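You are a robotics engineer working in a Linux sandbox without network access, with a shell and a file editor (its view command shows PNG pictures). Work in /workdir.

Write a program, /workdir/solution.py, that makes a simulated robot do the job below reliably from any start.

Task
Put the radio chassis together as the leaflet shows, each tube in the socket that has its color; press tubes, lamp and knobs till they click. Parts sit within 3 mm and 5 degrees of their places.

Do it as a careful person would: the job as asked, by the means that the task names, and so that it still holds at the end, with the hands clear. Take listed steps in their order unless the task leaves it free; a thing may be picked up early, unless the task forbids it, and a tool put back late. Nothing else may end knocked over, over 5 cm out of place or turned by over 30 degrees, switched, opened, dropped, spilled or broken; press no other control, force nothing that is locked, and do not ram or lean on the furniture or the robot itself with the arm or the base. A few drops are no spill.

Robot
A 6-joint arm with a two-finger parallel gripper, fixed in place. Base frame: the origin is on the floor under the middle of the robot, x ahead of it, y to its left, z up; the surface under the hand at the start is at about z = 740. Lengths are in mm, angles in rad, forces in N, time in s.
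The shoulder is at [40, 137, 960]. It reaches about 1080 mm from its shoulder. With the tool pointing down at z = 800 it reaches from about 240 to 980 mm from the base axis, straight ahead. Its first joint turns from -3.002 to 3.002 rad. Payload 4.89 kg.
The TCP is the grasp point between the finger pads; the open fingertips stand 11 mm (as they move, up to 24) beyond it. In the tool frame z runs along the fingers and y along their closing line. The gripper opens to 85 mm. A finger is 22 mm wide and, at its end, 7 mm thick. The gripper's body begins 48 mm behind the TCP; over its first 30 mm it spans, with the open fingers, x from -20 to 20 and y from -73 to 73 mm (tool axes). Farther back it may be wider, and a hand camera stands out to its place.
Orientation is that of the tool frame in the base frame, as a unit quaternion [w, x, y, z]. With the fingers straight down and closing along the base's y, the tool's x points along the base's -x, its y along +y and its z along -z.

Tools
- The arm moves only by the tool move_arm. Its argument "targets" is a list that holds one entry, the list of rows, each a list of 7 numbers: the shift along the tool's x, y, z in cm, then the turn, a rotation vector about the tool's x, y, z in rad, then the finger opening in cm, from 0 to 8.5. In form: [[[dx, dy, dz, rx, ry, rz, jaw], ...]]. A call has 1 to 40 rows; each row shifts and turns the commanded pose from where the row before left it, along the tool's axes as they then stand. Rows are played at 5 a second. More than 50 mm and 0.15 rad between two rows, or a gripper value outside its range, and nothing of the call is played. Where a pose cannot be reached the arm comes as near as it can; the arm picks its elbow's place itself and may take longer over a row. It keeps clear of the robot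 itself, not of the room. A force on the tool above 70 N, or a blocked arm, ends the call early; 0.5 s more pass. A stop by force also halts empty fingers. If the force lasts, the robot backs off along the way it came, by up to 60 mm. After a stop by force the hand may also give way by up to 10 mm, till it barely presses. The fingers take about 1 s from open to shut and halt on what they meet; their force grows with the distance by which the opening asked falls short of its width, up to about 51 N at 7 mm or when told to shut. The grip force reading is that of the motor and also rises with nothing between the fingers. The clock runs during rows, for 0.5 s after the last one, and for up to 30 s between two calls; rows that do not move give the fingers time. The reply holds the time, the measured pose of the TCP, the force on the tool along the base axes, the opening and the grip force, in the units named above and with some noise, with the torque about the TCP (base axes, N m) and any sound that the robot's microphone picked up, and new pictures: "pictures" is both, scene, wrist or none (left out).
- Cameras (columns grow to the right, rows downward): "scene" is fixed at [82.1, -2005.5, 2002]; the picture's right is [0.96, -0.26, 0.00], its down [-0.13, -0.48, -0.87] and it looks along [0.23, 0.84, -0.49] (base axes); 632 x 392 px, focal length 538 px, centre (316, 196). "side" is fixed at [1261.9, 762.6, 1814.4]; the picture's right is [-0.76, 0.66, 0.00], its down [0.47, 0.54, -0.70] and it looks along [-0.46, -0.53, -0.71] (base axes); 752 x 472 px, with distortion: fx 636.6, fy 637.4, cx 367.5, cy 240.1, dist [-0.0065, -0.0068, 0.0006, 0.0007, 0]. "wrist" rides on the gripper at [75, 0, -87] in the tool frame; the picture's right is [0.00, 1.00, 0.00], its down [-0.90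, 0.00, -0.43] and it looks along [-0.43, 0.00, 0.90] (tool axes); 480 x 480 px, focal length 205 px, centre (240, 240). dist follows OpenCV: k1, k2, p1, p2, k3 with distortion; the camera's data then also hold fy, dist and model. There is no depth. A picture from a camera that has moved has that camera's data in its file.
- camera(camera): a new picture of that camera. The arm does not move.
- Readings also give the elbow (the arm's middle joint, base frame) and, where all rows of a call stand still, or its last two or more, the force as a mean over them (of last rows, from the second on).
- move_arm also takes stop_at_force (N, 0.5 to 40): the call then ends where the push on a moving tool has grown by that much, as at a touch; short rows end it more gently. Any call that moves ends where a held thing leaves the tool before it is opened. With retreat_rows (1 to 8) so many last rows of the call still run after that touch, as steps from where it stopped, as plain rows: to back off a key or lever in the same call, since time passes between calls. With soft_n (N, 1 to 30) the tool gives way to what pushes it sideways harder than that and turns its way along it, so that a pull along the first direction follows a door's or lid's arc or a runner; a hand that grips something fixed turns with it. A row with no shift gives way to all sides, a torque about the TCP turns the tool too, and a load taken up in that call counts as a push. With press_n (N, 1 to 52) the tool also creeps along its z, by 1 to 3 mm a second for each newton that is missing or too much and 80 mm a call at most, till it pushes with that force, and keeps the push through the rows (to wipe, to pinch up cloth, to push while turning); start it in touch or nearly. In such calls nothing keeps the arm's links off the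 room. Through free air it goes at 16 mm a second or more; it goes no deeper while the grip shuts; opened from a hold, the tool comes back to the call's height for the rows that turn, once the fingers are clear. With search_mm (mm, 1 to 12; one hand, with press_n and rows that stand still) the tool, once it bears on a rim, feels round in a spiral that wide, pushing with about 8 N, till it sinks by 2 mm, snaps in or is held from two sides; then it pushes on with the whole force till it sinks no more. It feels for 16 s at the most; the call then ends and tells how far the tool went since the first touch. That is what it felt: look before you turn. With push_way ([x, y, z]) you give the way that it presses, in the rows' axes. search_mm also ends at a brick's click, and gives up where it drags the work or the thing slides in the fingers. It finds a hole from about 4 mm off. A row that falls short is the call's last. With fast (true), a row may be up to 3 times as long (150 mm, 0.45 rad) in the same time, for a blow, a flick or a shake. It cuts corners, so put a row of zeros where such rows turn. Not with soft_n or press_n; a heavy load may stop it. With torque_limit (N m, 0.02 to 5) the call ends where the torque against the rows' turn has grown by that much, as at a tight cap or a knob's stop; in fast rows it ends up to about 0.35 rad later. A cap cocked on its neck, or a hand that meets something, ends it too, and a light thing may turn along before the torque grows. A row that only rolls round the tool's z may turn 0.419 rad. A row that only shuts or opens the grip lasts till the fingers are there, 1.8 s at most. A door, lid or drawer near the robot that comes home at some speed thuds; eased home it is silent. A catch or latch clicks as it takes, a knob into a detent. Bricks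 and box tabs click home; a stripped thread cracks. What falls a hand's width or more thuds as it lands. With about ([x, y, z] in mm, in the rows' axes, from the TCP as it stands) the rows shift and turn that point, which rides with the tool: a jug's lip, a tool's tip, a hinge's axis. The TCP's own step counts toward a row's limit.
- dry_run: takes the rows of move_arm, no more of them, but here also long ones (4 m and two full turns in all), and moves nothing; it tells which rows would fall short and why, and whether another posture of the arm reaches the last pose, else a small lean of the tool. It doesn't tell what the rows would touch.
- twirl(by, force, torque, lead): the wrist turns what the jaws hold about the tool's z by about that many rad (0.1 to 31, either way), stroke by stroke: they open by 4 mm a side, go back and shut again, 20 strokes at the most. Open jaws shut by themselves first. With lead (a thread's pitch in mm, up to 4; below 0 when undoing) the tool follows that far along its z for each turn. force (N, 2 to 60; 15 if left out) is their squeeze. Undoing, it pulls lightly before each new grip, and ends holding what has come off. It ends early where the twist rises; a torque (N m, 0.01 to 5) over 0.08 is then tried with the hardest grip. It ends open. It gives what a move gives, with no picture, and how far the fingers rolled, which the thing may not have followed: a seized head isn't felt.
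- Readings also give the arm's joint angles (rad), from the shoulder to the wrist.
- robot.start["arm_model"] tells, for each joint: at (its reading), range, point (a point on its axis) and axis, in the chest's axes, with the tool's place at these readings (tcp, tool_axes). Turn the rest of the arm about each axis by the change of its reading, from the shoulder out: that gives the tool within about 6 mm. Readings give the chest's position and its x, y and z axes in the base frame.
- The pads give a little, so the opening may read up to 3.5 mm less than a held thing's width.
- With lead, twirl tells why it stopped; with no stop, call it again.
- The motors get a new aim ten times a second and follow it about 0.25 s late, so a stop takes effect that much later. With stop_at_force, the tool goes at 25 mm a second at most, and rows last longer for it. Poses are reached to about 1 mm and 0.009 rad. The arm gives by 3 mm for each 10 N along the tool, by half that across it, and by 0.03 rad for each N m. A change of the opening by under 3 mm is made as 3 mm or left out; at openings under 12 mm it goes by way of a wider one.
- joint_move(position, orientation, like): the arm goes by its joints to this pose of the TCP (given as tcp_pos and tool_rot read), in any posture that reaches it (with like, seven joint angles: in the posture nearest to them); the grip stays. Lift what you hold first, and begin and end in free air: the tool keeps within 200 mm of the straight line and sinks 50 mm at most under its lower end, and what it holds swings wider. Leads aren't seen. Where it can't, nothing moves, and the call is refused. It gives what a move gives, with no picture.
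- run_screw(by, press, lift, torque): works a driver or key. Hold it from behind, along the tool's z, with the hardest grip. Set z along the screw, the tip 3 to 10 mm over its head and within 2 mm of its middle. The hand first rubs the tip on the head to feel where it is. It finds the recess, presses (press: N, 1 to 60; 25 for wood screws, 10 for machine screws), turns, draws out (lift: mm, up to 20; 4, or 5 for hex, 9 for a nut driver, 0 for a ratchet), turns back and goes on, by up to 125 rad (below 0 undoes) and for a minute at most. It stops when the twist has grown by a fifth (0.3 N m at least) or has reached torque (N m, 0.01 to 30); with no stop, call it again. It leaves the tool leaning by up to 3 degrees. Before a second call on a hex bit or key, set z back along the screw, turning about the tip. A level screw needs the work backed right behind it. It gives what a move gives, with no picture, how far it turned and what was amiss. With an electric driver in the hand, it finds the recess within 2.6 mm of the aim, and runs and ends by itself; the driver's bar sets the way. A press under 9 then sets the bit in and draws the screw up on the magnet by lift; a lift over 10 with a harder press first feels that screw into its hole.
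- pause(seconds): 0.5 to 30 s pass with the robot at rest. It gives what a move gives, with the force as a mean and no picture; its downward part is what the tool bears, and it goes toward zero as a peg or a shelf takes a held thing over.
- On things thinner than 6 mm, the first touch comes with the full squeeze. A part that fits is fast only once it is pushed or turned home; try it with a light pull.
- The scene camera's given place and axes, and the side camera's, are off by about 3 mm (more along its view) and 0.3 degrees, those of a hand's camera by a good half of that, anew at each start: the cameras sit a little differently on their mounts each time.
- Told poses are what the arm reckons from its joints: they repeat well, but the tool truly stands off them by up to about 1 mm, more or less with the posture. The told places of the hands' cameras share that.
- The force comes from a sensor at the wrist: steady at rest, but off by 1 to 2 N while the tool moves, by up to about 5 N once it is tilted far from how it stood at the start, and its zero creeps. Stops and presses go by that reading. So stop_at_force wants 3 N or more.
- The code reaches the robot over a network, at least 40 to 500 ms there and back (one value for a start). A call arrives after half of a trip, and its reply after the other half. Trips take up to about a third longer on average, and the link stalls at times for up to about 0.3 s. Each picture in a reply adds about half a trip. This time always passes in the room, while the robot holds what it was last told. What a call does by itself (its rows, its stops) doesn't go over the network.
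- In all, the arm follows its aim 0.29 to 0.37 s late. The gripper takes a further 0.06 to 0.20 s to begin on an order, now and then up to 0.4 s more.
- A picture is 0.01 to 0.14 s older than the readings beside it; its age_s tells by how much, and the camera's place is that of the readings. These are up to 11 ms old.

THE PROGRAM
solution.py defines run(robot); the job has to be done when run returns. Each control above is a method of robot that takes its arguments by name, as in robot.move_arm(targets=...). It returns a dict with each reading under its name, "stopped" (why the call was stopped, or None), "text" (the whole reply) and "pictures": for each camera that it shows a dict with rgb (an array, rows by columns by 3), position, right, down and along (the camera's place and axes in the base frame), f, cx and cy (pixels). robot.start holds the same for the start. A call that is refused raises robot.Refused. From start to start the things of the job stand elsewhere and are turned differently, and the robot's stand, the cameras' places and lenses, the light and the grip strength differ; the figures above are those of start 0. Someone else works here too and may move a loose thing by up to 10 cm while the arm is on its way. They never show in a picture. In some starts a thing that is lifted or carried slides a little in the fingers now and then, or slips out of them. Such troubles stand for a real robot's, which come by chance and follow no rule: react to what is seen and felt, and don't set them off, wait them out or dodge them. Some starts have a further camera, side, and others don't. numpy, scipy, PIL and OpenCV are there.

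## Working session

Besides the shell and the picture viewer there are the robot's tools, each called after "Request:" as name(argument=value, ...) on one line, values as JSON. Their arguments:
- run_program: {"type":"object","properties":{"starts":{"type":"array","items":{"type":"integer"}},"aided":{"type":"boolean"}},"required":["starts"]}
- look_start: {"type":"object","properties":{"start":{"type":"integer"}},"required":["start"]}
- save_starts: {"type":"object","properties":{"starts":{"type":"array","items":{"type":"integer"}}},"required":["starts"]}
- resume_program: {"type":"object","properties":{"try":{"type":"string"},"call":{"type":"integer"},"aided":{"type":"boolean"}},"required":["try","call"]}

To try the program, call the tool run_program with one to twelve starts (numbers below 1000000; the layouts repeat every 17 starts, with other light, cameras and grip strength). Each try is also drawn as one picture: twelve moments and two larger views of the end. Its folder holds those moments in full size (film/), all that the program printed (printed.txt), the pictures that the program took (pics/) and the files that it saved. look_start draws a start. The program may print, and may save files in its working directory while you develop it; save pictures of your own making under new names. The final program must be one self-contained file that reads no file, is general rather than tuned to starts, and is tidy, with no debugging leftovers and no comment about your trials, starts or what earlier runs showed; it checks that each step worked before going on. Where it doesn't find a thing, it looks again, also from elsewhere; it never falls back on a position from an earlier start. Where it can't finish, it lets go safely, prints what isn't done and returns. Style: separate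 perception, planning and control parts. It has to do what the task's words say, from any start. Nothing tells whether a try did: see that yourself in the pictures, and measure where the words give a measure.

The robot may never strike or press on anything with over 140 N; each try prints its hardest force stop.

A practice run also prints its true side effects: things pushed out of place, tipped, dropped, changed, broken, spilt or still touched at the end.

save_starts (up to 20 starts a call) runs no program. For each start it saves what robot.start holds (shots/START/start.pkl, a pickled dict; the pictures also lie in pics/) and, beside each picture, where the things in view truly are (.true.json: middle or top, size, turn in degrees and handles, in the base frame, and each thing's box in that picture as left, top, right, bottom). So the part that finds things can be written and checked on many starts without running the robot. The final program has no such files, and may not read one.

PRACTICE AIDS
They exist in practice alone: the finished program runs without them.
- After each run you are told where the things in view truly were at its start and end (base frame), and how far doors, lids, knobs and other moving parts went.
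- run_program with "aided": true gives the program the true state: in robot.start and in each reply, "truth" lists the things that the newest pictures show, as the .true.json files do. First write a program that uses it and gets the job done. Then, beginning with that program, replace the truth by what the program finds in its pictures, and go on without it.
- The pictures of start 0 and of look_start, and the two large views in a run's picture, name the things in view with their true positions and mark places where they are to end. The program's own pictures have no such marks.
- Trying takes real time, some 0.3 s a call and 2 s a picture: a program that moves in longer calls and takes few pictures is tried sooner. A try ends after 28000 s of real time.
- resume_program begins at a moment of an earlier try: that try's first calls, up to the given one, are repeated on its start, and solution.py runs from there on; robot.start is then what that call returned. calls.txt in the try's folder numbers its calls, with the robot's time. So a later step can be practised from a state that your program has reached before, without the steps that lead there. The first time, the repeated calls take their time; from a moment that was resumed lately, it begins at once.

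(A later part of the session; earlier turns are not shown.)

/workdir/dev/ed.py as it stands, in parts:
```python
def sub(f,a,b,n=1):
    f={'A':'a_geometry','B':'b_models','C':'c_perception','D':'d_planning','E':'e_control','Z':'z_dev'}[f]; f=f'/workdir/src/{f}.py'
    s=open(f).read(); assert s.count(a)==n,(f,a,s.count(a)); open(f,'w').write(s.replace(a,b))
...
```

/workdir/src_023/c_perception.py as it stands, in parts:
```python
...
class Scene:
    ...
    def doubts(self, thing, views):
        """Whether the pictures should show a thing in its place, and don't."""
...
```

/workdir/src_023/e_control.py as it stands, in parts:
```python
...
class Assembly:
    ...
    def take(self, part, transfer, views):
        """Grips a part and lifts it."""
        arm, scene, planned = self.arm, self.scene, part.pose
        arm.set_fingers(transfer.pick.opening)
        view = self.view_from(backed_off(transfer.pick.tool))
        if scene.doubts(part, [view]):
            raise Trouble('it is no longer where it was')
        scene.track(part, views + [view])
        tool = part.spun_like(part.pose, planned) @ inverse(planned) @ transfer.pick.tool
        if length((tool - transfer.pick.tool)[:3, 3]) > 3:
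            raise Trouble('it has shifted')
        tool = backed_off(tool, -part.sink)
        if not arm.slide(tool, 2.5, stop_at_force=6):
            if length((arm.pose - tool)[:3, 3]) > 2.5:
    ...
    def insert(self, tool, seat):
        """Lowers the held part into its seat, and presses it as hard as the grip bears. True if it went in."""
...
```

```bash
cd /workdir && cat src/c_perception.py | sed -n 1,360p
```

```text
# ======================================================================================
# Perception
# ======================================================================================

BIN_LOW, BIN_SIZE, BIN_COUNT = np.array([-1.0, -1.4, -2.2]), np.array([0.04, 0.05, 0.25]), (68, 52, 15)
VOXEL = 2.5
INSET = 2.5
TABLE_HEIGHT = 740.0
TABLE_AREA = (730, -80), (350, 680)
MIN_SUPPORT, MIN_WORTH, SURE_WORTH = 0.33, 0.55, 0.7
CLEAR_SUPPORT = 0.6


def read_pose(reply):
    return frame(Rotation.from_quat(np.roll(reply['tool_rot'], -1)).as_matrix(), reply['tcp_pos'])


def camera_pose(picture):
    axes = np.stack([picture['right'], picture['down'], picture['along']], 1)
    return frame(Rotation.from_matrix(axes).as_matrix(), picture['position'])


class Camera:
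    """The wrist camera: its told and its true pose in the tool frame, and the colour of the light.

    `clarity` tells how well edges show in its pictures, against a camera with little blur and grain.
    """

    def __init__(self, start):
        tool = frame(Rotation.from_matrix(np.transpose(start['arm_model']['tool_axes'])).as_matrix(), start['tcp_pos'])
        self.told = inverse(tool) @ camera_pose(start['pictures']['wrist'])
        self.mount, self.clarity = self.told.copy(), 0.8
        self.table_colour = self.likeness = None

    def learn_light(self, views):
        """Takes the commonest colour for the table's, and rates every colour for each material."""
        colours = np.vstack([view.colours[:view.size[1] // 2:3, ::3].reshape(-1, 3) for view in views])
        self.table_colour = np.median(colours, 0)
        for width in (0.1, 0.06, 0.04, 0.04):
            self.table_colour = np.median(colours[length((colours - self.table_colour)[:, :2]) < width], 0)
        counts = np.bincount(self.colour_bin(colours), minlength=np.prod(BIN_COUNT)).reshape(BIN_COUNT)
        usual = ndimage.gaussian_filter(counts / len(colours), (0.8, 0.8, 1.2)).ravel() + 0.3 / counts.size
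        bins = BIN_LOW + (np.indices(BIN_COUNT).reshape(3, -1).T + 0.5) * BIN_SIZE
        self.likeness = {}
        for name, mean in COLOURS.items():
            tint = np.array(mean[:2]) - GREY
            variance = np.diag([0, 0, 0.4 ** 2])
            variance[:2, :2] = np.outer(tint, tint) * 0.22 ** 2 + np.eye(2) * (0.04 + 0.03 * mean[2] ** 2) ** 2
            density = sum(share * (1 + dot(offset @ np.linalg.inv(variance), offset) / 6) ** -4.5
                          for share, offset in ((1, bins - mean), (0.35, bins - mean - SHADE)))
            odds = 0.25 + 0.75 * density / density.sum() / usual
            self.likeness[name] = np.minimum(np.log(odds), 3).astype(np.float32)

    def colour_bin(self, colours):
        index = ((colours - self.table_colour - BIN_LOW) / BIN_SIZE).astype(int)
        return np.ravel_multi_index(np.moveaxis(index, -1, 0), BIN_COUNT, mode='clip')


class View:
    """A picture of the wrist camera, with the pose of the tool that it was taken from."""

    def __init__(self, reply, camera):
        picture = reply['pictures']['wrist']
        self.camera, self.focal = camera, picture['f']
        self.centre = np.array([picture['cx'], picture['cy']]) - 0.5
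        self.tool = frame((camera_pose(picture) @ inverse(camera.told))[:3, :3], reply['tcp_pos'])
        self.opening = round(reply['gripper_width'])
        self.rgb = picture['rgb']
        self.size = np.array(self.rgb.shape[1::-1])
        self.tone = np.sqrt(cv2.GaussianBlur(self.rgb.astype(np.float32), (0, 0), 0.7) / 255 + 0.02)
        logs = np.log(cv2.GaussianBlur(self.rgb.astype(np.float32), (0, 0), 0.8) + 5)
        self.colours = np.dstack([logs[..., 0] - logs[..., 1], logs[..., 2] - logs[..., 1], logs.mean(-1)])
        self.grain = np.median(length(self.tone[:, 2:] - self.tone[:, :-2])) / 2

    @property
    def pose(self):
        return self.tool @ self.camera.mount

    def pixels(self, local):
        """The pixels of points given in the camera's frame."""
        return self.centre + self.focal * local[..., :2] / np.maximum(local[..., 2:], 1.0)

    def project(self, points):
        return self.pixels(apply(inverse(self.pose), points))

    def frames(self, pixels, border=4):
        return np.all((pixels > border) & (pixels < self.size - 1 - border), -1)

    def sees(self, points, things):
        """Which points are in the picture and hidden neither by the hand nor by (shape, pose) things."""
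        eye = self.pose[:3, 3]
        seen = self.frames(self.project(points))
        start = points + 0.6 * unit(eye - points)
        step = eye - start
        local = apply(inverse(self.tool), start), rotate(inverse(self.tool), step)
        for box in hand_boxes(self.opening):
            seen &= ~box.blocks(*local, -0.7)
        for shape, pose in things:
            offset = apply(pose, shape.middle) - start
            t = np.clip(dot(offset, step) / dot(step, step), 0, 1)
            near = seen & (length(offset - t[:, None] * step) < shape.radius + 2)
            if near.any():
                back = inverse(pose)
                seen[near] = ~shape.blocks(apply(back, start[near]), rotate(back, step[near]))
        return seen

    def colours_at(self, points):
        return lookup(self.colours, self.project(points)[None])[0]

    def likeness(self, points, material):
        """How much more like this material than like anything else the points look, as a logarithm."""
        return self.camera.likeness[material][self.camera.colour_bin(self.colours_at(points))]

    def colour_bins(self, known):
        """The colour bin of each pixel; -1 where the hand or the hull of a known cloud of points shows."""
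        bins = self.camera.colour_bin(self.colours).astype(np.float32)
        hand = [apply(self.tool, list(product(*zip(box.low, box.high)))) for box in hand_boxes(self.opening)]
        for cloud in hand + [cloud for cloud in known if apply(inverse(self.pose), cloud)[:, 2].min() > 30]:
            cv2.fillConvexPoly(bins, cv2.convexHull(self.project(cloud).round().astype(np.int32)), -1)
        return bins

    def find_edges(self, pixels, normals, reach):
        """The offsets along the normals of the best edges within reach, and their strengths (0..1)."""
        offsets = np.arange(-reach - 1, reach + 1.01, 1 / 3)
        line = pixels[:, None] + normals[:, None] * offsets[:, None]
        tangents = (normals[:, ::-1] * (-1, 1))[:, None]
        before, on, after = (lookup(self.tone, line + k * tangents, cv2.INTER_CUBIC) for k in (-1, 0, 1))
        profile = (before + on + after) / 3
        slope = length(profile[:, 4:] - profile[:, :-4]) * 0.75
        peaks = (slope[:, 1:-1] >= slope[:, :-2]) & (slope[:, 1:-1] > slope[:, 2:])
        merit = peaks * slope[:, 1:-1] * np.exp(-0.5 * (offsets[3:-3] / (0.6 * reach)) ** 2)
        rows, best = np.arange(len(pixels)), merit.argmax(1) + 1
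        left, peak, right = (slope[rows, best + k] for k in (-1, 0, 1))
        fraction = np.clip(0.5 * (left - right) / np.minimum(left - 2 * peak + right, -1e-9), -1, 1)
        across = np.maximum(peak - length(after - before)[rows, best + 2] / 2, 0) * merit.any(1)
        return offsets[best + 2] + fraction / 3, across ** 2 / (across ** 2 + (2.5 * self.grain + 0.004) ** 2)


def lookup(image, pixels, how=cv2.INTER_LINEAR):
    """The image's values at pixels given as an array of rows by columns by 2."""
    return cv2.remap(image, pixels.astype(np.float32), None, how)


@dataclass
class Match:
    """A pose fitted to pictures. `support` is the share of its edges that were found, over the camera's clarity."""
    pose: np.ndarray
    support: float = 0.0
    count: float = 0.0


def edge_equations(view, points, tangents, pivot, reach):
    """Measures edges. Returns offsets, strengths and the offsets' slopes by body and camera motion."""
    camera = view.pose
    local, direction = apply(inverse(camera), points), rotate(inverse(camera), tangents)
    pixels = view.pixels(local)
    along = view.pixels(local + 0.1 * direction) - pixels
    normals = unit(along)[:, ::-1] * (-1, 1)
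    offsets, strengths = view.find_edges(pixels, normals, reach)
    slope = np.c_[normals, -dot(normals, local[:, :2]) / local[:, 2]] * (view.focal / local[:, 2:])
    in_base = rotate(camera, slope)
    return offsets, strengths, np.c_[in_base, np.cross(points - pivot, in_base), -slope, -np.cross(local, slope)]


def fit(shape, pose, views, others=(), reaches=(4, 3, 2, 2), freedom=(5, 5, 5, 0.3, 0.3, 0.3), axes=np.eye(3),
        fixed=np.zeros(3), calibrate=False):
    """Moves a shape till its edges lie on those in the pictures.

    `freedom` is the expected error of the pose along and about `axes`. Edges that only tell about
    the direction `fixed` count little. With `calibrate` the camera's mount is corrected as well.
    Neighbouring edge points share their errors, so together they count for no more than the
    shape's size warrants.
    """
    basis = np.kron(np.eye(2), axes)
    stiffness = np.zeros((12, 12))
    stiffness[:6, :6] = basis @ np.diag(1 / np.square(freedom)) @ basis.T
    stiffness[6:, 6:] = np.diag(1 / np.square([4, 4, 4, 0.01, 0.01, 0.01])) * (1 if calibrate else 1e12)
    total, outlines = np.zeros(12), []
    for stage, reach in enumerate(reaches):
        if stage in (0, len(reaches) - 2):
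            outlines = [(view, *visible_outline(shape, pose, view, others)) for view in views]
        pivot = apply(pose, shape.middle)
        equations = [edge_equations(view, apply(pose, points), rotate(pose, tangents), pivot, reach)
                     for view, points, tangents in outlines if len(points)]
        if not equations:
            return Match(pose)
        offsets, strengths, slopes = (np.concatenate(column) for column in zip(*equations))
        emphasis = 1 - 0.9 * (unit(slopes[:, :3]) @ fixed) ** 2
        step, trust = np.zeros(12), emphasis * min(1, 0.4 * shape.radius * len(equations) / emphasis.sum())
        for width in np.geomspace(0.6 * reach, max(0.5, 0.25 * reach), 5):
            weights = trust * strengths / (1 + ((offsets - slopes @ step) / width) ** 2) ** 2
            normal = slopes.T @ (slopes * weights[:, None]) + stiffness
            step = np.linalg.solve(normal, slopes.T @ (weights * offsets) - stiffness @ total)
        total += step
        pose = moved(turned(pose, step[3:6], pivot), step[:3])
        if calibrate:
            views[0].camera.mount = views[0].camera.mount @ frame(origin=step[6:9]) @ turn(step[9:])
    support = np.average(strengths * np.exp(-((offsets - slopes @ step) / 0.9) ** 2), weights=emphasis)
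    return Match(pose, support / views[0].camera.clarity, emphasis.sum())


def visible_outline(shape, pose, view, others):
    eye = apply(inverse(pose), view.pose[:3, 3])
    points, tangents = shape.outline(eye)
    sideways = length(np.cross(unit(eye - points), tangents)) > 0.25
    points, tangents = points[sideways], tangents[sideways]
    seen = view.sees(apply(pose, points), [(shape, pose), *others])
    return points[seen], tangents[seen]


def own_colour(materials, rise):
    """Which faces show their material's colour. Bright metal mirrors the table unless its normal rises."""
    return (materials != 'mirror') | (rise > 0.5)


def colour_agreement(shape, pose, views, others):
    """How well the pictures show each of a shape's materials where the pose puts it (0: by chance)."""
    pick = np.random.default_rng(0).permutation(len(shape.points))[:500]
    points, normals, colours = apply(pose, shape.points[pick]), rotate(pose, shape.normals[pick]), shape.colours[pick]
    ratings = {}
    for view in views:
        seen = dot(normals, unit(view.pose[:3, 3] - points)) > 0.35
        seen[seen] = view.sees(points[seen], [(shape, pose), *others])
        for name in set(colours[seen]):
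            these = seen & (colours == name)
            likeness = view.likeness(points[these], name) * own_colour(name, normals[these, 2])
            ratings.setdefault(name, []).extend(likeness)
    weights = [np.sqrt(len(values)) for values in ratings.values()]
    return np.average([np.mean(values) for values in ratings.values()], weights=weights) if ratings else 0.0


class ColourVolume:
    """For each material, how much each point over the table looks like it, averaged over the views."""

    def __init__(self, views, low, high, materials, known):
        self.low = np.array(low, float)
        columns, rows, levels = np.ceil((high - self.low) / VOXEL).astype(int)
        table = np.stack([views[0].camera.likeness[name] for name in materials], 1)
        values = np.zeros((len(materials), levels, rows, columns), np.int8)
        pictures = [(view, view.colour_bins(known)) for view in views]
        for level in range(levels):
            total, count = np.zeros((rows * columns, len(materials)), np.float32), np.ones(rows * columns, np.float32)
            for view, bins in pictures:
                plane = (inverse(view.pose) @ frame(np.eye(3) * VOXEL, self.low + level * VOXEL * Z))[:3, [0, 1, 3]]
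                lens = np.array([[view.focal, 0, view.centre[0]], [0, view.focal, view.centre[1]], [0, 0, 1]])
                seen = cv2.warpPerspective(bins, lens @ plane, (columns, rows), borderValue=-1,
                                           flags=cv2.INTER_NEAREST | cv2.WARP_INVERSE_MAP).ravel()
                depth = plane[2, 0] * np.arange(columns) + plane[2, 1] * np.arange(rows)[:, None] + plane[2, 2]
                inside = np.flatnonzero((seen >= 0) & (depth.ravel() > 40) & (depth.ravel() < 520))
                total[inside] += table[seen[inside].astype(int)]
                count[inside] += 1
            values[:, level] = np.round(32 * total / count[:, None]).T.reshape(-1, rows, columns)
        self.layers, self.size = dict(zip(materials, values)), (levels, rows, columns)

    def contrast(self, material, size):
        """The likeness to a material, less that of the surroundings; a rim is only a thin line."""
        layers, cells = self.layers[material], round(size / VOXEL)
        if material == 'rim':
            return layers - ndimage.uniform_filter(layers, (1, 5, 5), np.int16)
        return layers - ndimage.uniform_filter(np.maximum(layers, 0), (1, cells, cells), np.int16)

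    @staticmethod
    def probes(thing, rest):
        """Points that show from above on a resting thing, with their materials and weights."""
        shape = thing.shape
        free = ~shape.blocks(shape.points + 0.5 * shape.normals, np.tile(200 * rest[2, :3], (len(shape.points), 1)))
        rise = rotate(rest, shape.normals)[:, 2]
        free &= (rise > -0.05) & own_colour(shape.colours, rise)
        probes = []
        for name in sorted(set(shape.colours[free])):
            inside = shape.points - (INSET if name != 'rim' else 0) * shape.normals
            choice = np.random.default_rng(0).permutation(inside[free & (shape.colours == name)])
            weight = np.sqrt(len(choice)) * (2 if name == thing.colour else 1)
            probes += [(point, name, weight / len(choice[:30])) for point in apply(rest, choice[:30])]
        points, names, weights = zip(*probes)
        return np.array(points), names, np.float32(weights / np.sum(weights))

    def proposals(self, thing, heights, count, allowed):
        """The likeliest poses of a thing that rests at one of these heights and in an allowed place."""
        levels, rows, columns = self.size
        shape = thing.shape
        edge = int(shape.radius / VOXEL) + 2
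        contrast = {name: np.pad(self.contrast(name, 2 * shape.radius), ((0, 0), (edge, edge), (edge, edge)))
                    for name in set(shape.colours)}
        places = self.low + np.insert(np.indices((columns, rows)).T, 2, 0, -1) * VOXEL
        penalty = np.where(allowed(places), 0, -999).astype(np.float32)
        found = []
        for rest in thing.rests:
            rest = thing.grounded(rest)
            points, names, weights = self.probes(thing, rest)
            turns = thing.symmetry if abs(rest[2, 2]) > 0.999 else 1
            headings = spread(0, 2 * np.pi / turns, max(0.07, 9 / shape.radius)) if turns else [0.0]
            for heading, height in product(headings, heights):
                cells = np.round((apply(about(Z, heading), points) + (height - self.low[2]) * Z) / VOXEL).astype(int)
                score = penalty.copy()
                for (x, y, z), name, weight in zip(cells + (edge, edge, 0), names, weights):
                    score += weight * contrast[name][np.clip(z, 0, levels - 1), y:y + rows, x:x + columns]
                for _ in range(4):
                    _, best, _, (x, y) = cv2.minMaxLoc(score)
                    found.append((best, shift(*places[y, x, :2], height) @ about(Z, heading) @ rest))
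                    cv2.circle(score, (x, y), 7, -999, -1)
        return distinct(thing, found, count)

    def tumbled(self, thing, count, allowed):
        """The likeliest poses of a thing that may lie any way, by a random search."""
        shape, random = thing.shape, np.random.default_rng(0)
        names = sorted(set(shape.colours))
        contrast = np.array([self.contrast(name, 2 * shape.radius) for name in names])
        groups = [random.permutation(np.flatnonzero(shape.colours == name)) for name in names]
        weights = np.concatenate([np.full(len(group[:50]), np.sqrt(len(group)) / len(group[:50])) for group in groups])
        chosen = np.concatenate([group[:50] for group in groups])
        material, normals = np.searchsorted(names, shape.colours[chosen]), shape.normals[chosen]
        points = shape.points[chosen] - (INSET if thing.colour != 'rim' else 0) * normals
        marked = material == names.index(thing.colour)

        def score(poses):
            x, y, z = np.moveaxis(np.round((apply(poses, points) - self.low) / VOXEL).astype(int), -1, 0)
            values = contrast.take(np.ravel_multi_index((material, z, y, x), contrast.shape, mode='clip'))
            rise = poses[:, 2, :3] @ normals.T
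            shown = weights * (1 + marked) * (rise > -0.3) * own_colour(shape.colours[chosen], rise)
            middles = apply(poses, shape.middle) * (1, 1, 0) + self.low * Z
            return np.where(allowed(middles) & (z.min(1) >= -1), dot(values, shown) / (shown.sum(1) + 1e-9), -999)

        chances = np.maximum(contrast[names.index(thing.colour)].ravel(), 0.01).astype(float) ** 3
        cells = np.unravel_index(random.choice(len(chances), 30000, p=chances / chances.sum()), self.size)
        poses = frame(Rotation.random(30000, random).as_matrix(), self.low + VOXEL * np.stack(cells[::-1], 1))
        poses = poses @ frame(origin=-random.choice(points[marked], len(poses)))
        poses = poses[np.argsort(-np.concatenate([score(chunk) for chunk in np.split(poses, 10)]))[:3000]]
        blocks = np.floor(apply(poses, shape.middle) / (0.5 * shape.radius, 0.5 * shape.radius, 25))
        poses = poses[np.sort(np.unique(np.c_[blocks, np.arange(len(poses)) % 4], axis=0, return_index=True)[1])[:400]]
        centred, values = frame(origin=shape.middle), score(poses)
        for size in np.geomspace(8, 1.5, 120):
            steps = random.normal(0, size, (2, len(poses), 3))
            trials = moved(poses @ centred @ turn(steps[0] / shape.radius) @ inverse(centred), 0.5 * steps[1])
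            better = (trial_values := score(trials)) > values
            poses[better], values[better] = trials[better], trial_values[better]
        return distinct(thing, zip(values, poses), count)


def anywhere(places):
    return np.ones(places.shape[:-1], bool)


def distinct(thing, scored_poses, count):
    """The best of the poses, leaving out those that are much like a better one."""
    middle, kept = thing.shape.middle, []
    spacing = np.clip(0.6 * thing.shape.radius, 15, 40)
    for _, pose in sorted(scored_poses, key=lambda entry: -entry[0]):
        close = [other for other in kept if length(apply(other, middle) - apply(pose, middle)) < spacing]
        if len(close) < 4 and all(length(rotation_vector(inverse(other) @ thing.spun_like(pose, other))) > 0.5
                                  or abs(other[2, 3] - pose[2, 3]) > 5 for other in close):
            kept.append(pose)
            if len(kept) == count:
                break
    return kept


class Scene:
    """Where the chassis, the trays and the parts are, as far as the pictures have shown."""
```

```bash
cd /workdir && cat src/c_perception.py | sed -n 360,680p
```

```text
    def __init__(self, start):
        self.camera = Camera(start)
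        self.floor = TABLE_HEIGHT
        self.chassis = Thing('chassis', chassis_shape(), 'blue', tilts(0))
        self.trays = [Thing('tube tray', tube_tray_shape(), 'dark wood', tilts(0)),
                      Thing('parts tray', parts_tray_shape(), 'wood', tilts(0))]
        self.leaflet = Thing('leaflet', leaflet_shape(), 'white', tilts(0))
        self.parts = kit()
        self.steps = leaflet_steps()
        self.seats = sum(self.steps, [])

    def things(self, *without):
        return [thing for thing in (self.chassis, *self.trays, *self.parts)
                if thing.pose is not None and thing not in without]

    def bodies(self, *without):
        return [(thing.shape, thing.pose) for thing in self.things(*without)]

    def seated_parts(self):
        return [seat.part for seat in self.seats if seat.part]

    def loose_parts(self):
        return [part for part in self.parts if part not in self.seated_parts()]

    def open_seats(self):
        """The empty seats of the first unfinished step."""
        steps = ([seat for seat in seats if seat.part is None] for seats in self.steps)
        steps = ([seat for seat in seats if not skip(seat)] for seats in steps)  # dev
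        return next(filter(None, steps), [])

    def free_seat_of(self, part):
        for seat in self.seats:
            if seat.part is part:
                seat.part = None

    def is_stray(self, part):
        """Whether a part lies on the chassis outside its seat."""
        if part.pose is None or any(seat.name == part.name and self.is_seated(part, seat) for seat in self.seats):
            return False
        x, y, z = apply(inverse(self.chassis.pose), part.middle)
        return abs(x) < 110 and abs(y) < 170 and z > DECK

    def seat_pose(self, seat):
        return self.chassis.pose @ shift(*seat.place)

    def leaflet_gap(self, points):
        """How far points stay from the leaflet. Till it is found, all behind the chassis is taken to be it."""
        if self.chassis.pose is None:
            return np.full(points.shape[:-1], np.inf)
        pose, reach = self.leaflet.pose, 235
        if pose is None:
            pose, reach = self.chassis.pose @ shift(110), np.inf
        x, y, z = np.moveaxis(apply(inverse(pose), points), -1, 0)
        return np.maximum(np.cos(LEAFLET_SLOPE) * z - np.sin(LEAFLET_SLOPE) * x - 2, np.abs(y) - reach)

    def before_leaflet(self, places):
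        return self.leaflet_gap(places) > -3

    def beside_chassis(self, places):
        local = apply(inverse(self.chassis.pose), places)
        return self.before_leaflet(places) & np.any(np.abs(local[..., :2]) > (95, 155), -1)

    def near_trays(self, places):
        near = [anywhere(places) if tray.pose is None else length(places - tray.pose[:3, 3]) < 260
                for tray in self.trays]
        return self.beside_chassis(places) & np.any(near, 0)

    def room_for(self, fixture, places):
        """Which places are far enough from the other fixtures."""
        others = self.things(fixture, *self.parts)
        return np.all([anywhere(places)] + [length(places - other.pose[:3, 3]) > 190 for other in others], 0)

    def volume(self, wanted, views, middle, reach, height=110):
        """The colours of the wanted things in a box on the table, as far as no known part explains them."""
        corner, middle = np.array([*np.broadcast_to(reach, 2), 0]), np.array([*middle[:2], self.floor])
        materials = sorted({name for thing in wanted for name in thing.shape.colours})
        known = [apply(part.pose, part.shape.cloud) for part in self.things(self.chassis, *self.trays, *wanted)]
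        if self.chassis.pose is not None and self.chassis not in wanted:
            known += [apply(self.chassis.pose @ solid.at, solid.faces(4)[0]) for solid in self.chassis.shape.solids[1:]]
        return ColourVolume(views, middle - corner, middle + corner + height * Z, materials, known)

    @staticmethod
    def nearest_views(views, point, count):
        views = [view for view in views if view.sees(point[None], [])[0]]
        return sorted(views, key=lambda view: length(view.pose[:3, 3] - point))[:count]

    def overlaps(self, thing, pose):
        """Whether a thing in this pose would lie in the table, the leaflet, the chassis or another part."""
        points = apply(pose, thing.shape.points[::3] - 2 * thing.shape.normals[::3])
        inside = (self.leaflet_gap(points) < -5) & (self.leaflet.pose is not None)
        for other in self.things(thing, *self.trays):
            if length(other.middle - points[0]) < other.shape.radius + 2 * thing.shape.radius:
                inside |= other.shape.blocks(apply(inverse(other.pose), points), 0 * points + 0.01)
                if other.name == thing.name and length(other.middle - apply(pose, thing.shape.middle)) < 15:
                    return True
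        return points[:, 2].min() < self.floor - 3 or inside.mean() > 0.15

    def floats(self, thing, pose):
        """Whether a thing in this pose would hang in the air, touching nothing and higher than a tray could hold it."""
        points = apply(pose, thing.shape.cloud)
        others = cKDTree(np.vstack([apply(other.pose, other.shape.cloud) for other in self.things(thing)]))
        on_tray = any(tray.pose is None or length(points - tray.middle).min() < 160 for tray in self.trays)
        return points[:, 2].min() > self.floor + 4 + on_tray * DIAL_BLOCK and others.query(points)[0].min() > 5

    def rate(self, thing, match, views):
        """The worth of a match by its edges and colours; 0 if it isn't to be believed."""
        if match.count < 25 or match.support < MIN_SUPPORT:
            return 0.0
        colour = colour_agreement(thing.shape, match.pose, views, self.bodies(thing))
        needed = -0.5 if thing.colour == 'rim' else 0.1
        return match.support + 0.1 * colour if colour > needed else 0.0

    def find_fixture(self, thing, volume, views):
        """Looks for the chassis or a tray, which stand flat on the table."""
        def allowed(places):
            return self.room_for(thing, places) & (thing is self.chassis or self.beside_chassis(places))

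        matches = [fit(thing.shape, pose, self.nearest_views(views, pose[:3, 3], 6), self.bodies(thing),
                       (9, 7, 5, 4, 3, 2, 2), (9, 9, 1.5, 1e-4, 1e-4, 0.06))
                   for pose in volume.proposals(thing, [self.floor], 10, allowed)]
        best = max(matches, key=lambda match: match.support)
        report(f'  {thing.name} {[round(float(m.support), 2) for m in matches]}')  # dev
        if thing in self.trays:
            best = self.fit_tray(thing, best.pose, views)
        if best.support > 0.3:
            self.place_fixture(thing, best.pose)
        return best.support > 0.3

    def find_leaflet(self, views):
        """Looks for the leaflet, which stands behind the chassis and faces it."""
        matches = []
        for x, y in product((140, 190), range(-180, 181, 60)):
            pose = self.chassis.pose @ shift(x, y)
            matches.append(fit(self.leaflet.shape, pose, self.nearest_views(views, pose[:3, 3], 8), self.bodies(),
                               (40, 30, 22, 16, 12, 8, 5, 3, 2, 2), (40, 40, 1.5, 1e-4, 1e-4, 0.2)))
        best = max(matches, key=lambda match: match.support)
        report(f'  leaflet {[round(float(m.support), 2) for m in matches]}')  # dev
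        self.leaflet.pose = best.pose if best.support > 0.4 else None

    def fit_tray(self, tray, pose, views):
        """Fits a tray from poses round this one for as long as that helps, as shadows and its outline can mislead."""
        views, best = self.nearest_views(views, pose[:3, 3], 7), Match(pose)
        steps = np.array([5, -5, 15, -15, 27, -27])
        offsets = [*BOTH_WAYS, *shift(x=steps), *shift(y=steps)]
        while True:
            match = max((fit(tray.shape, best.pose @ offset, views, self.bodies(tray), (5, 3, 2, 2),
                             (4, 4, 0.5, 1e-4, 1e-4, 0.03)) for offset in offsets), key=lambda match: match.support)
            report(f'  adjust {tray.name} {match.support:.2f} {change(tray, best.pose, match.pose)}')  # dev
            if match.support < best.support + 0.01:
                return best
            best = match

    def calibrate(self, views):
        """Corrects the camera's mount so that the chassis looks right from all sides, and measures its clarity."""
        views = self.nearest_views(views, self.chassis.middle, 14)
        match = fit(self.chassis.shape, self.chassis.pose, views, self.bodies(self.chassis), (7, 6, 5, 4, 3, 2, 2),
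                    (5, 5, 5, 1e-4, 1e-4, 0.05), calibrate=True)
        self.chassis.pose, self.floor = match.pose, match.pose[2, 3]
        self.camera.clarity = np.clip(self.camera.clarity * match.support / CLEAR_SUPPORT, 0.6, 1.0)

    def find_part(self, part, proposals, views, bar=MIN_WORTH):
        """Fits a part to the pictures from each proposed pose, and takes the best fit if it is good enough.

        A fit to few pictures has to be better. One of bright metal may be worse, as its outline is faint.
        """
        best, found = bar - 0.1 * (part.colour == 'rim'), None
        part.lose()
        for pose in proposals:
            near = self.nearest_views(views, apply(pose, part.shape.middle), 5)
            match = fit(part.shape, pose, near, self.bodies(), (10, 7, 5, 3, 2, 2), (6, 6, 6, 0.25, 0.25, 0.25))
            worth = self.rate(part, match, near) - (0.6, 0.45, 0.15, 0.05, 0, 0)[len(near)]
            if worth > best and not self.floats(part, match.pose) and not self.overlaps(part, match.pose):
                best, found = worth, match.pose
        part.pose = found
        report(f'  found {part.name} {best:.2f} {describe(part)}')  # dev
        return found is not None and self.track(part, self.nearest_views(views, part.middle, 6))

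    def find_parts(self, views):
        """Looks by the trays for the parts that are still missing. True if all are found."""
        for _ in range(2):
            missing = [part for part in self.parts if part.pose is None]
            volume = self.volume(missing, views, *TABLE_AREA) if missing else None
            for part in missing:
                heights = self.floor + np.array([DIAL_BLOCK] if part.name == 'dial plate' else [0, 6])
                self.find_part(part, volume.proposals(part, heights, 14, self.near_trays), views)
        return all(part.pose is not None for part in self.parts)

    def find_again(self, thing, views, middles, reach, bar=SURE_WORTH):
        """Looks round some places for a thing that has been moved or has fallen, on whatever it may rest."""
        if thing not in self.parts:
            return self.find_fixture(thing, self.volume([thing], views, middles[0], reach), views)
        proposals = [self.seat_pose(seat) for seat in self.seats if seat.name == thing.name]
        heights = self.floor + np.array([0, 6, DIAL_BLOCK if thing.name == 'dial plate' else 14, DECK, DECK + 9])
        count = max(30 // len(middles), 10)
        for middle in middles:
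            volume = self.volume([thing], views, middle, reach, 160)
            proposals += volume.proposals(thing, heights, count, self.before_leaflet)
            proposals += volume.tumbled(thing, count, self.before_leaflet)
        return self.find_part(thing, proposals, views, bar)

    def find_anywhere(self, thing, views):
        """Looks all over the table; for a part patch by patch, so that no look-alike crowds it out."""
        if thing not in self.parts:
            return self.find_again(thing, views, TABLE_AREA[:1], TABLE_AREA[1])
        patches = list(product(spread(400, 1180, 260), self.chassis.middle[1] + spread(-620, 620, 250)))
        return self.find_again(thing, views, patches, 130 + thing.shape.radius, MIN_WORTH)

    def track(self, part, views, error=1.5):
        """Corrects a part's pose from fresh pictures. False if it isn't where it was."""
        others = self.bodies(part)
        angle = 2 * error / part.shape.radius
        match = fit(part.shape, part.pose, views, others, (5, 3, 2, 2), (error,) * 3 + (angle,) * 3)
        if match.support < 0.5 and len(views) > 1:
            wider = fit(part.shape, part.pose, views, others, (14, 10, 7, 5, 3, 2, 2), (6, 6, 6, 0.25, 0.25, 0.25))
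            match = wider if wider.support > max(match.support + 0.1, 0.45) else match
        lean = angle_between(match.pose[:3, 2], UP)
        if lean < 0.04 + 0.9 / part.shape.radius:
            axis = unit(np.cross(match.pose[:3, 2], UP))
            upright = turned(match.pose, axis * lean, apply(match.pose, part.shape.middle))
            level = fit(part.shape, upright, views, others, (2, 2), (1, 1, 1, 1e-4, 1e-4, angle))
            match = level if level.support > match.support - 0.03 else match
        believed = self.rate(part, match, views) > 0
        report(f'  track {part.name} {believed} {match.support:.2f} n{match.count:.0f} {change(part, part.pose, match.pose)}')  # dev
        if believed:
            part.pose = match.pose
        return believed

    def doubts(self, thing, views):
        """Whether the pictures should show a thing in its place, and don't."""
        size, others = thing.shape.radius, self.bodies(thing)
        matches = [fit(thing.shape, thing.pose, [view], others, (3, 2), (1.5,) * 3 + (2 / size,) * 3)
                   for view in views if length(view.pose[:3, 3] - thing.middle) < 260 + 2 * size]
        matches = [match for match in matches if match.count >= max(size, 20)]
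        if not matches:
            return False
        supports, counts = [match.support for match in matches], [match.count for match in matches]
        if np.average(supports, weights=counts) < 0.35: report(f'  watch {thing.name} {np.round(supports, 2)}')  # dev
        if thing not in self.parts:
            return max(supports) < 0.16
        return np.average(supports, weights=counts) < (0.27 if len(matches) > 1 else 0.18)

    def drop_doubted(self, parts, views):
        """Forgets the poses of the parts that are doubted, and frees their seats. Returns those parts."""
        doubted = [part for part in parts if self.doubts(part, views)]
        for part in doubted:
            report(f'DISPLACED {part.name}')  # dev
            part.lose()
            self.free_seat_of(part)
        return doubted

    def place_fixture(self, thing, pose):
        """Sets the pose of a tray, or of the chassis together with the parts on it."""
        for seat in self.seats:
            if seat.part and thing is self.chassis:
                seat.part.pose = pose @ inverse(thing.pose) @ seat.part.pose
        thing.pose = pose

    def is_seated(self, part, seat):
        goal = self.seat_pose(seat)
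        error = inverse(goal) @ part.spun_like(part.pose, goal)
        return length(apply(error, part.shape.middle) - part.shape.middle) < 4 and length(rotation_vector(error)) < 0.12

    def track_chassis(self, view):
        """Corrects the chassis's pose from a fresh picture. False if it isn't where it was."""
        for reaches, error in (((3, 2, 2), 0.7), ((16, 12, 8, 5, 3, 2, 2), 10)):
            match = fit(self.chassis.shape, self.chassis.pose, [view], self.bodies(self.chassis), reaches,
                        (error, error, 0.4, 1e-4, 1e-4, error / 150))
            report(f'  chassis {match.support:.2f} n{match.count:.0f} {change(self.chassis, self.chassis.pose, match.pose)}')  # dev
            if match.support > MIN_SUPPORT:
                self.place_fixture(self.chassis, match.pose)
                return True
        return False

    @staticmethod
    def track_held(part, grip, view, pick):
        """The tool's pose in the held part's frame as the picture shows it; None if it can't be told.

        A part that has moved in the fingers has swung about their closing line, and has slid the
        way that was down at some time since the tool was at `pick`. One picture tells little about
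        depth, so the larger such a move, the more clearly it has to show.
        """
        shape, pose, tool = part.shape, view.tool @ inverse(grip), view.tool
        pads, closing = apply(tool, (0, 0, 10)), tool[:3, 1]
        size = length(apply(pose, shape.cloud) - pads).max()
        best = steady = fit(shape, pose, [view], [], (4, 3, 2, 2), (1, 0.4, 1, 0.006, 0.025, 0.006),
                            tool[:3, :3], closing)

        def worth(match):
            edges = (match.support - 0.25) * min(match.count / max(steady.count, 1), 1.2)
            return edges + 0.2 * colour_agreement(shape, match.pose, [view], [])

        most = worth(steady) + 0.06
        slants = spread(*sorted(np.arctan2(-at[2, 0], -at[2, 2]) for at in (pick, tool)), 0.5)
        swings = np.arange(-5, 6) * min(0.1, 3.5 / size)
        for slant, slide, swing in product(slants, np.arange(0, min(17, 0.5 * size), 3), swings):
            axes = (tool @ about(Y, slant))[:3, :3]
            start = moved(turned(pose, swing * closing, pads), slide * axes[:, 2])
            match = fit(shape, start, [view], [], (4, 3, 2), (1, 0.4, 1.5, 0.006, 0.025, 0.006), axes, closing)
            move = match.pose @ inverse(pose)
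            handicap = 0.012 * length(apply(move, pads) - pads) + 1.2 * abs(rotation_vector(move) @ closing)
            if match.support > steady.support - 0.1 and (value := worth(match) - handicap) > most:
                best, most = match, value
        report(f'  held {part.name} {best.support:.2f} n{best.count:.0f} {change(part, pose, best.pose, view.tool)}')  # dev
        return inverse(best.pose) @ tool if best.support > 0.25 else None

    def turn_dot_up(self, can, views):
        """Makes the can's pose point to its end with the dark dot. False if the pictures don't tell."""
        vote = 0.0
        for (sign, z), view in product(((1, 60.5), (-1, -0.5)), views):
            spot, around = (apply(can.pose, radius * circle(radius, 1) + z * Z) for radius in (1.5, 8.5))
            facing = sign * dot(can.pose[:3, 2], unit(view.pose[:3, 3] - spot[0]))
            if facing > 0.35 and view.sees(spot, self.bodies(can)).all():
                inner, outer = (np.median(view.colours_at(points), 0) for points in (spot, around))
                vote += sign * ((outer - inner) @ (1, -0.3, 0.6) - 0.22)
        report(f'  dot vote {vote:.2f}')  # dev
        if vote < -0.1:
            can.pose = can.pose @ shift(z=60) @ about(Y, np.pi)
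        return abs(vote) > 0.1
```

```bash
cd /workdir && cat > /tmp/e1.py <<'EOF'
import sys
sys.path.insert(0,'dev')
from ed import *
sub('C','''    def doubts(self, thing, views):
        """Whether the pictures should show a thing in its place, and don't."""''','''    def doubts(self, thing, views, bar=0.18):
        """Whether the pictures should show a thing in its place, and don't. A lone picture has to reach `bar`."""''')
sub('C','(0.27 if len(matches) > 1 else 0.18)','(0.27 if len(matches) > 1 else bar)')
sub('E','if scene.doubts(part, [view]):','if scene.doubts(part, [view], 0.29):')
EOF
python /tmp/e1.py; diff -r src src_023; cat src/a_geometry.py
```

```text
diff -r src/c_perception.py src_023/c_perception.py
588,589c588,589
<     def doubts(self, thing, views, bar=0.18):
<         """Whether the pictures should show a thing in its place, and don't. A lone picture has to reach `bar`."""
---
>     def doubts(self, thing, views):
>         """Whether the pictures should show a thing in its place, and don't."""
600c600
<         return np.average(supports, weights=counts) < (0.27 if len(matches) > 1 else bar)
---
>         return np.average(supports, weights=counts) < (0.27 if len(matches) > 1 else 0.18)
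diff -r src/e_control.py src_023/e_control.py
226c226
<         if scene.doubts(part, [view], 0.29):
---
>         if scene.doubts(part, [view]):
"""Puts the radio chassis together as its leaflet shows.

The file has five sections: geometry, the models of the kit and the hand, perception, planning and
control. Poses are 4 x 4 matrices in the base frame; lengths are in mm and angles in rad.
"""
from contextlib import suppress
from dataclasses import dataclass, field, replace
from functools import lru_cache
from itertools import cycle, product

import cv2
import numpy as np
from scipy import ndimage
from scipy.spatial import cKDTree
from scipy.spatial.transform import Rotation

# ======================================================================================
# Geometry
# ======================================================================================

UP = np.array([0.0, 0.0, 1.0])
X, Y, Z = np.eye(3)


def frame(rotation=np.eye(3), origin=(0.0, 0.0, 0.0)):
    """Poses from rotations and origins; leading axes are broadcast."""
    rotation, origin = np.asarray(rotation, float), np.asarray(origin, float)
    pose = np.zeros(np.broadcast_shapes(rotation.shape[:-2], origin.shape[:-1]) + (4, 4))
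    pose[..., :3, :3], pose[..., :3, 3], pose[..., 3, 3] = rotation, origin, 1.0
    return pose


def shift(x=0.0, y=0.0, z=0.0):
    return frame(origin=np.stack(np.broadcast_arrays(x, y, z), -1))


def turn(vector):
    """Poses that turn by these rotation vectors."""
    vector = np.asarray(vector, float)
    return frame(Rotation.from_rotvec(vector.reshape(-1, 3)).as_matrix().reshape(vector.shape + (3,)))


def about(axis, angle):
    return turn(np.multiply.outer(angle, axis))


def rotation_vector(pose):
    rotation = pose[..., :3, :3]
    return Rotation.from_matrix(rotation.reshape(-1, 3, 3)).as_rotvec().reshape(rotation.shape[:-1])


def inverse(pose):
    back = np.swapaxes(pose[..., :3, :3], -1, -2)
    return frame(back, -(back @ pose[..., :3, 3:])[..., 0])


def rotate(pose, vectors):
    return vectors @ np.swapaxes(pose[..., :3, :3], -1, -2)


def apply(pose, points):
    points = np.asarray(points, float)
    return rotate(pose, points) + (pose[..., :3, 3] if points.ndim == 1 else pose[..., None, :3, 3])


def moved(pose, offset):
    """The pose shifted along the base axes."""
    return frame(origin=offset) @ pose


def turned(pose, vector, pivot):
    """The pose turned by a rotation vector about a point, both in the base frame."""
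    return frame(origin=pivot) @ turn(vector) @ frame(origin=-np.asarray(pivot)) @ pose


def length(vectors):
    return np.linalg.norm(vectors, axis=-1)


def unit(vectors):
    return vectors / np.maximum(length(vectors), 1e-9)[..., None]


def dot(a, b):
    return (a * b).sum(-1)


def angle_between(a, b):
    return np.arctan2(length(np.cross(a, b)), dot(a, b))


def alike(pose, others, distance, angle):
    """Which of the other poses lie within this distance and angle of a pose."""
    between = inverse(pose) @ others
    return (length(between[..., :3, 3]) < distance) & (length(rotation_vector(between)) < angle)


def spread(low, high, step):
    """The middles of equal pieces of an interval, about a step long."""
    count = max(1, round((high - low) / step))
    return low + (np.arange(count) + 0.5) * (high - low) / count


def circle(radius, step):
    angles = spread(0, 2 * np.pi, min(step / max(radius, 1e-6), np.pi / 5))
    return np.stack([np.cos(angles), np.sin(angles), 0 * angles], 1)


def slab(start, step, low, high):
    """The range of t within 0..1 for which start + t * step lies between low and high on all axes."""
    step = np.where(np.abs(step) < 1e-9, 1e-9, step)
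    first, second = (low - start) / step, (high - start) / step
    return (np.maximum(np.minimum(first, second).max(-1), 0.0),
            np.minimum(np.maximum(first, second).min(-1), 1.0))


class Box:
    """A box along the axes of its frame; `cavity` is a box that is cut out of it."""

    def __init__(self, low, high, colour, cavity=None, at=np.eye(4)):
        self.low, self.high = np.minimum(low, high).astype(float), np.maximum(low, high).astype(float)
        self.colour, self.cavity, self.at, self.back = colour, cavity, at, inverse(at)

    def holds(self, points, margin=0.0):
        return np.all((points > self.low - margin) & (points < self.high + margin), -1)

    def blocks(self, start, step, skin):
        enter, leave = slab(start, step, self.low + skin, self.high - skin)
        hit = enter < leave
        if self.cavity:
            hit &= ~(self.cavity.holds(start + enter[:, None] * step, skin)
                     & self.cavity.holds(start + leave[:, None] * step, skin))
        return hit

    def hollowed(self, sample, step, sign):
        """Samples of this box less its cavity, together with those of the cavity's walls."""
        points, vectors = sample(self, step)
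        if not self.cavity:
            return points, vectors
        walls = Box(np.maximum(self.low, self.cavity.low), np.minimum(self.high, self.cavity.high), None)
        inner, inner_vectors = sample(walls, step)
        keep, inner_keep = ~self.cavity.holds(points, -0.01), ~self.cavity.holds(inner, -0.01)
        return (np.vstack([points[keep], inner[inner_keep]]),
                np.vstack([vectors[keep], sign * inner_vectors[inner_keep]]))

    def lattice(self, step, fixed):
        """Points spread over the box, with the coordinates in `fixed` set to the values given."""
        ranges = [[fixed[k]] if k in fixed else spread(self.low[k], self.high[k], step) for k in range(3)]
        return np.stack(np.meshgrid(*ranges), -1).reshape(-1, 3)

    def plain_faces(self, step):
        faces = [(self.lattice(step, {k: side[k]}), sign * np.eye(3)[k])
                 for k in range(3) for sign, side in ((-1, self.low), (1, self.high))]
        return np.vstack([p for p, _ in faces]), np.vstack([0 * p + n for p, n in faces])

    def plain_edges(self, step):
        steps = np.clip((self.high - self.low) / 3, 1.5, step)
        lines = [(self.lattice(steps[k], {(k + 1) % 3: a[(k + 1) % 3], (k + 2) % 3: b[(k + 2) % 3]}), np.eye(3)[k])
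                 for k in range(3) for a, b in product((self.low, self.high), repeat=2)]
        return np.vstack([p for p, _ in lines]), np.vstack([0 * p + t for p, t in lines])

    def faces(self, step):
        return self.hollowed(Box.plain_faces, step, -1)

    def edges(self, step):
        return self.hollowed(Box.plain_edges, step, 1)

    def sections(self, step):
        return np.zeros((0, 8))

    def creases(self, step):
        return np.zeros((0, 4, 3))


class Cone:
    """A cone stump round the z axis of its frame.

    `rims` tells which of its ends show as edges; `next_slope` is that of a cone that carries on
    smoothly from its upper end.
    """

    def __init__(self, heights, radii, colour, bore=0.0, at=np.eye(4), rims=(True, True), next_slope=None):
        self.heights, self.radii = np.array(heights, float), np.array(radii, float) * np.ones(2)
        self.colour, self.bore, self.at, self.back, self.rims = colour, bore, at, inverse(at), rims
        self.next_slope = next_slope
        self.slope = (self.radii[1] - self.radii[0]) / (self.heights[1] - self.heights[0])

    def radius(self, z):
        return self.radii[0] + self.slope * (z - self.heights[0])

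    def blocks(self, start, step, skin):
        enter, leave = slab(start[:, 2:], step[:, 2:], self.heights[0] + skin / 4, self.heights[1] - skin / 4)
        radius, growth = self.radius(start[:, 2]) - skin, self.slope * step[:, 2]
        start, step = start[:, :2], step[:, :2]
        curvature = np.maximum(dot(step, step) - growth ** 2, 1e-9)
        nearest = np.clip((radius * growth - dot(start, step)) / curvature, enter, leave)
        t = np.stack([enter, nearest, leave])
        distance = length(start + t[..., None] * step)
        hit = (enter < leave) & np.any(distance < radius + t * growth, 0)
        return hit & (distance.max(0) > self.bore + skin) if self.bore else hit

    def faces(self, step):
        rings = [(z, self.radius(z), 1, -self.slope) for z in spread(*self.heights, step / np.hypot(1, self.slope))]
        rings += [(z, self.bore, -1, 0) for z in spread(*self.heights, step) if self.bore]
        rings += [(z, r, 0, sign) for z, outer, sign in zip(self.heights, self.radii, (-1, 1))
                  for r in spread(self.bore, outer, step)]
        return (np.vstack([r * circle(r, step) + z * Z for z, r, _, _ in rings]),
                unit(np.vstack([out * circle(r, step) + up * Z for _, r, out, up in rings])))

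    def edges(self, step):
        rings = [(z, r) for z, outer, shown in zip(self.heights, self.radii, self.rims) if shown
                 for r in (outer, self.bore) if r]
        none = [np.zeros((0, 3))]
        return (np.vstack(none + [r * circle(r, step) + z * Z for z, r in rings]),
                np.vstack(none + [np.cross(Z, circle(r, step)) for _, r in rings]))

    def sections(self, step):
        """Cuts across the axis as rows of middle, axis, radius and slope; they give the outline."""
        heights = spread(*self.heights, step) if np.ptp(self.heights) > 2.2 else []
        rows = [[*apply(self.at, z * Z), *self.at[:3, 2], self.radius(z), self.slope] for z in heights]
        return np.reshape(rows, (-1, 8))

    def creases(self, step):
        """Points, tangents and both normals along a smooth upper end, which shows only as an outline."""
        if self.rims[1] or self.next_slope is None:
            return np.zeros((0, 4, 3))
        out = circle(self.radii[1], step)
        vectors = [rotate(self.at, v) for v in (np.cross(Z, out), out - self.slope * Z, out - self.next_slope * Z)]
        return np.stack([apply(self.at, self.radii[1] * out + self.heights[1] * Z), *vectors], 1)


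def lathe(*profile):
    """Cones from a start (z, r) and further points (z, r, colour, whether an edge shows there)."""
    pairs = list(zip(profile, profile[1:]))
    slopes = [(b[1] - a[1]) / (b[0] - a[0]) for a, b in pairs[1:]] + [-1e6]
    return [Cone((a[0], b[0]), (a[1], b[1]), b[2], rims=(a is profile[0], b[3]), next_slope=slope)
            for (a, b), slope in zip(pairs, slopes)]


class Shape:
    """Solids that form one body, with points sampled on its faces and on its edges.

    `rounding` is the radius of the edges, for a body that is a plain box.
    """

    def __init__(self, solids, step=4.0, rounding=0.0):
        self.solids, self.rounding = solids, rounding
        points, normals, colours = self.sample(lambda solid: solid.faces(step))
        free = ~self.blocks(points + 0.1 * normals, 0.01 * normals, 0.0)
        self.points, self.normals, self.colours = points[free], normals[free], colours[free]
        points, tangents, _ = self.sample(lambda solid: solid.edges(step))
        free = ~self.blocks(points, 0.01 * tangents, 0.3)
        self.edge_points, self.edge_tangents = points[free], tangents[free]
        self.sections = np.vstack([solid.sections(step) for solid in solids])
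        self.creases = np.vstack([solid.creases(step) for solid in solids])
        self.cloud = np.vstack([self.points, self.edge_points])
        self.middle = (self.cloud.min(0) + self.cloud.max(0)) / 2
        self.radius = length(self.cloud - self.middle).max()

    def sample(self, method):
        samples = [(solid, *method(solid)) for solid in self.solids]
        return (np.vstack([apply(s.at, p) for s, p, _ in samples]),
                np.vstack([rotate(s.at, v) for s, _, v in samples]),
                np.concatenate([np.full(len(p), s.colour) for s, p, _ in samples]))

    def blocks(self, start, step, skin=0.2):
        """Which of the segments from start to start + step pass deeper than `skin` through the body."""
        hit = np.zeros(len(start), bool)
        for solid in self.solids:
            hit |= solid.blocks(apply(solid.back, start), rotate(solid.back, step), skin)
        return hit

    def rounded_edges(self, eye):
        """The edge points, with those on the outline moved to where the rounding is grazed."""
        diagonal = unit(np.sign(self.edge_points - self.middle) * (1 - np.abs(self.edge_tangents)))
        grazed = unit(np.cross(self.edge_tangents, eye - self.edge_points))
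        lean = dot(grazed, diagonal)[:, None]
        return self.edge_points + self.rounding * (np.abs(lean) > 0.7) * (np.sign(lean) * grazed - diagonal)

    def outline(self, eye):
        """Points and tangents of the edges and of the outline seen from `eye` (own frame)."""
        middle, axis, radius, slope = np.split(self.sections, [3, 6, 7], 1)
        along = dot(eye - middle, axis)[:, None]
        across = eye - middle - along * axis
        cosine = (radius + slope * along) / np.maximum(length(across), 1e-6)[:, None]
        seen = np.abs(cosine[:, 0]) < 1
        sine = np.sqrt(np.maximum(1 - cosine ** 2, 0))
        sides = [cosine * unit(across) + sign * sine * np.cross(axis, unit(across)) for sign in (-1, 1)]
        creases = self.creases[dot(self.creases[:, 2:], eye - self.creases[:, :1]).prod(1) < 0]
        points = [self.rounded_edges(eye), creases[:, 0]] + [(middle + radius * side)[seen] for side in sides]
        tangents = [self.edge_tangents, creases[:, 1]] + [unit(axis + slope * side)[seen] for side in sides]
        return np.vstack(points), np.vstack(tangents)
```

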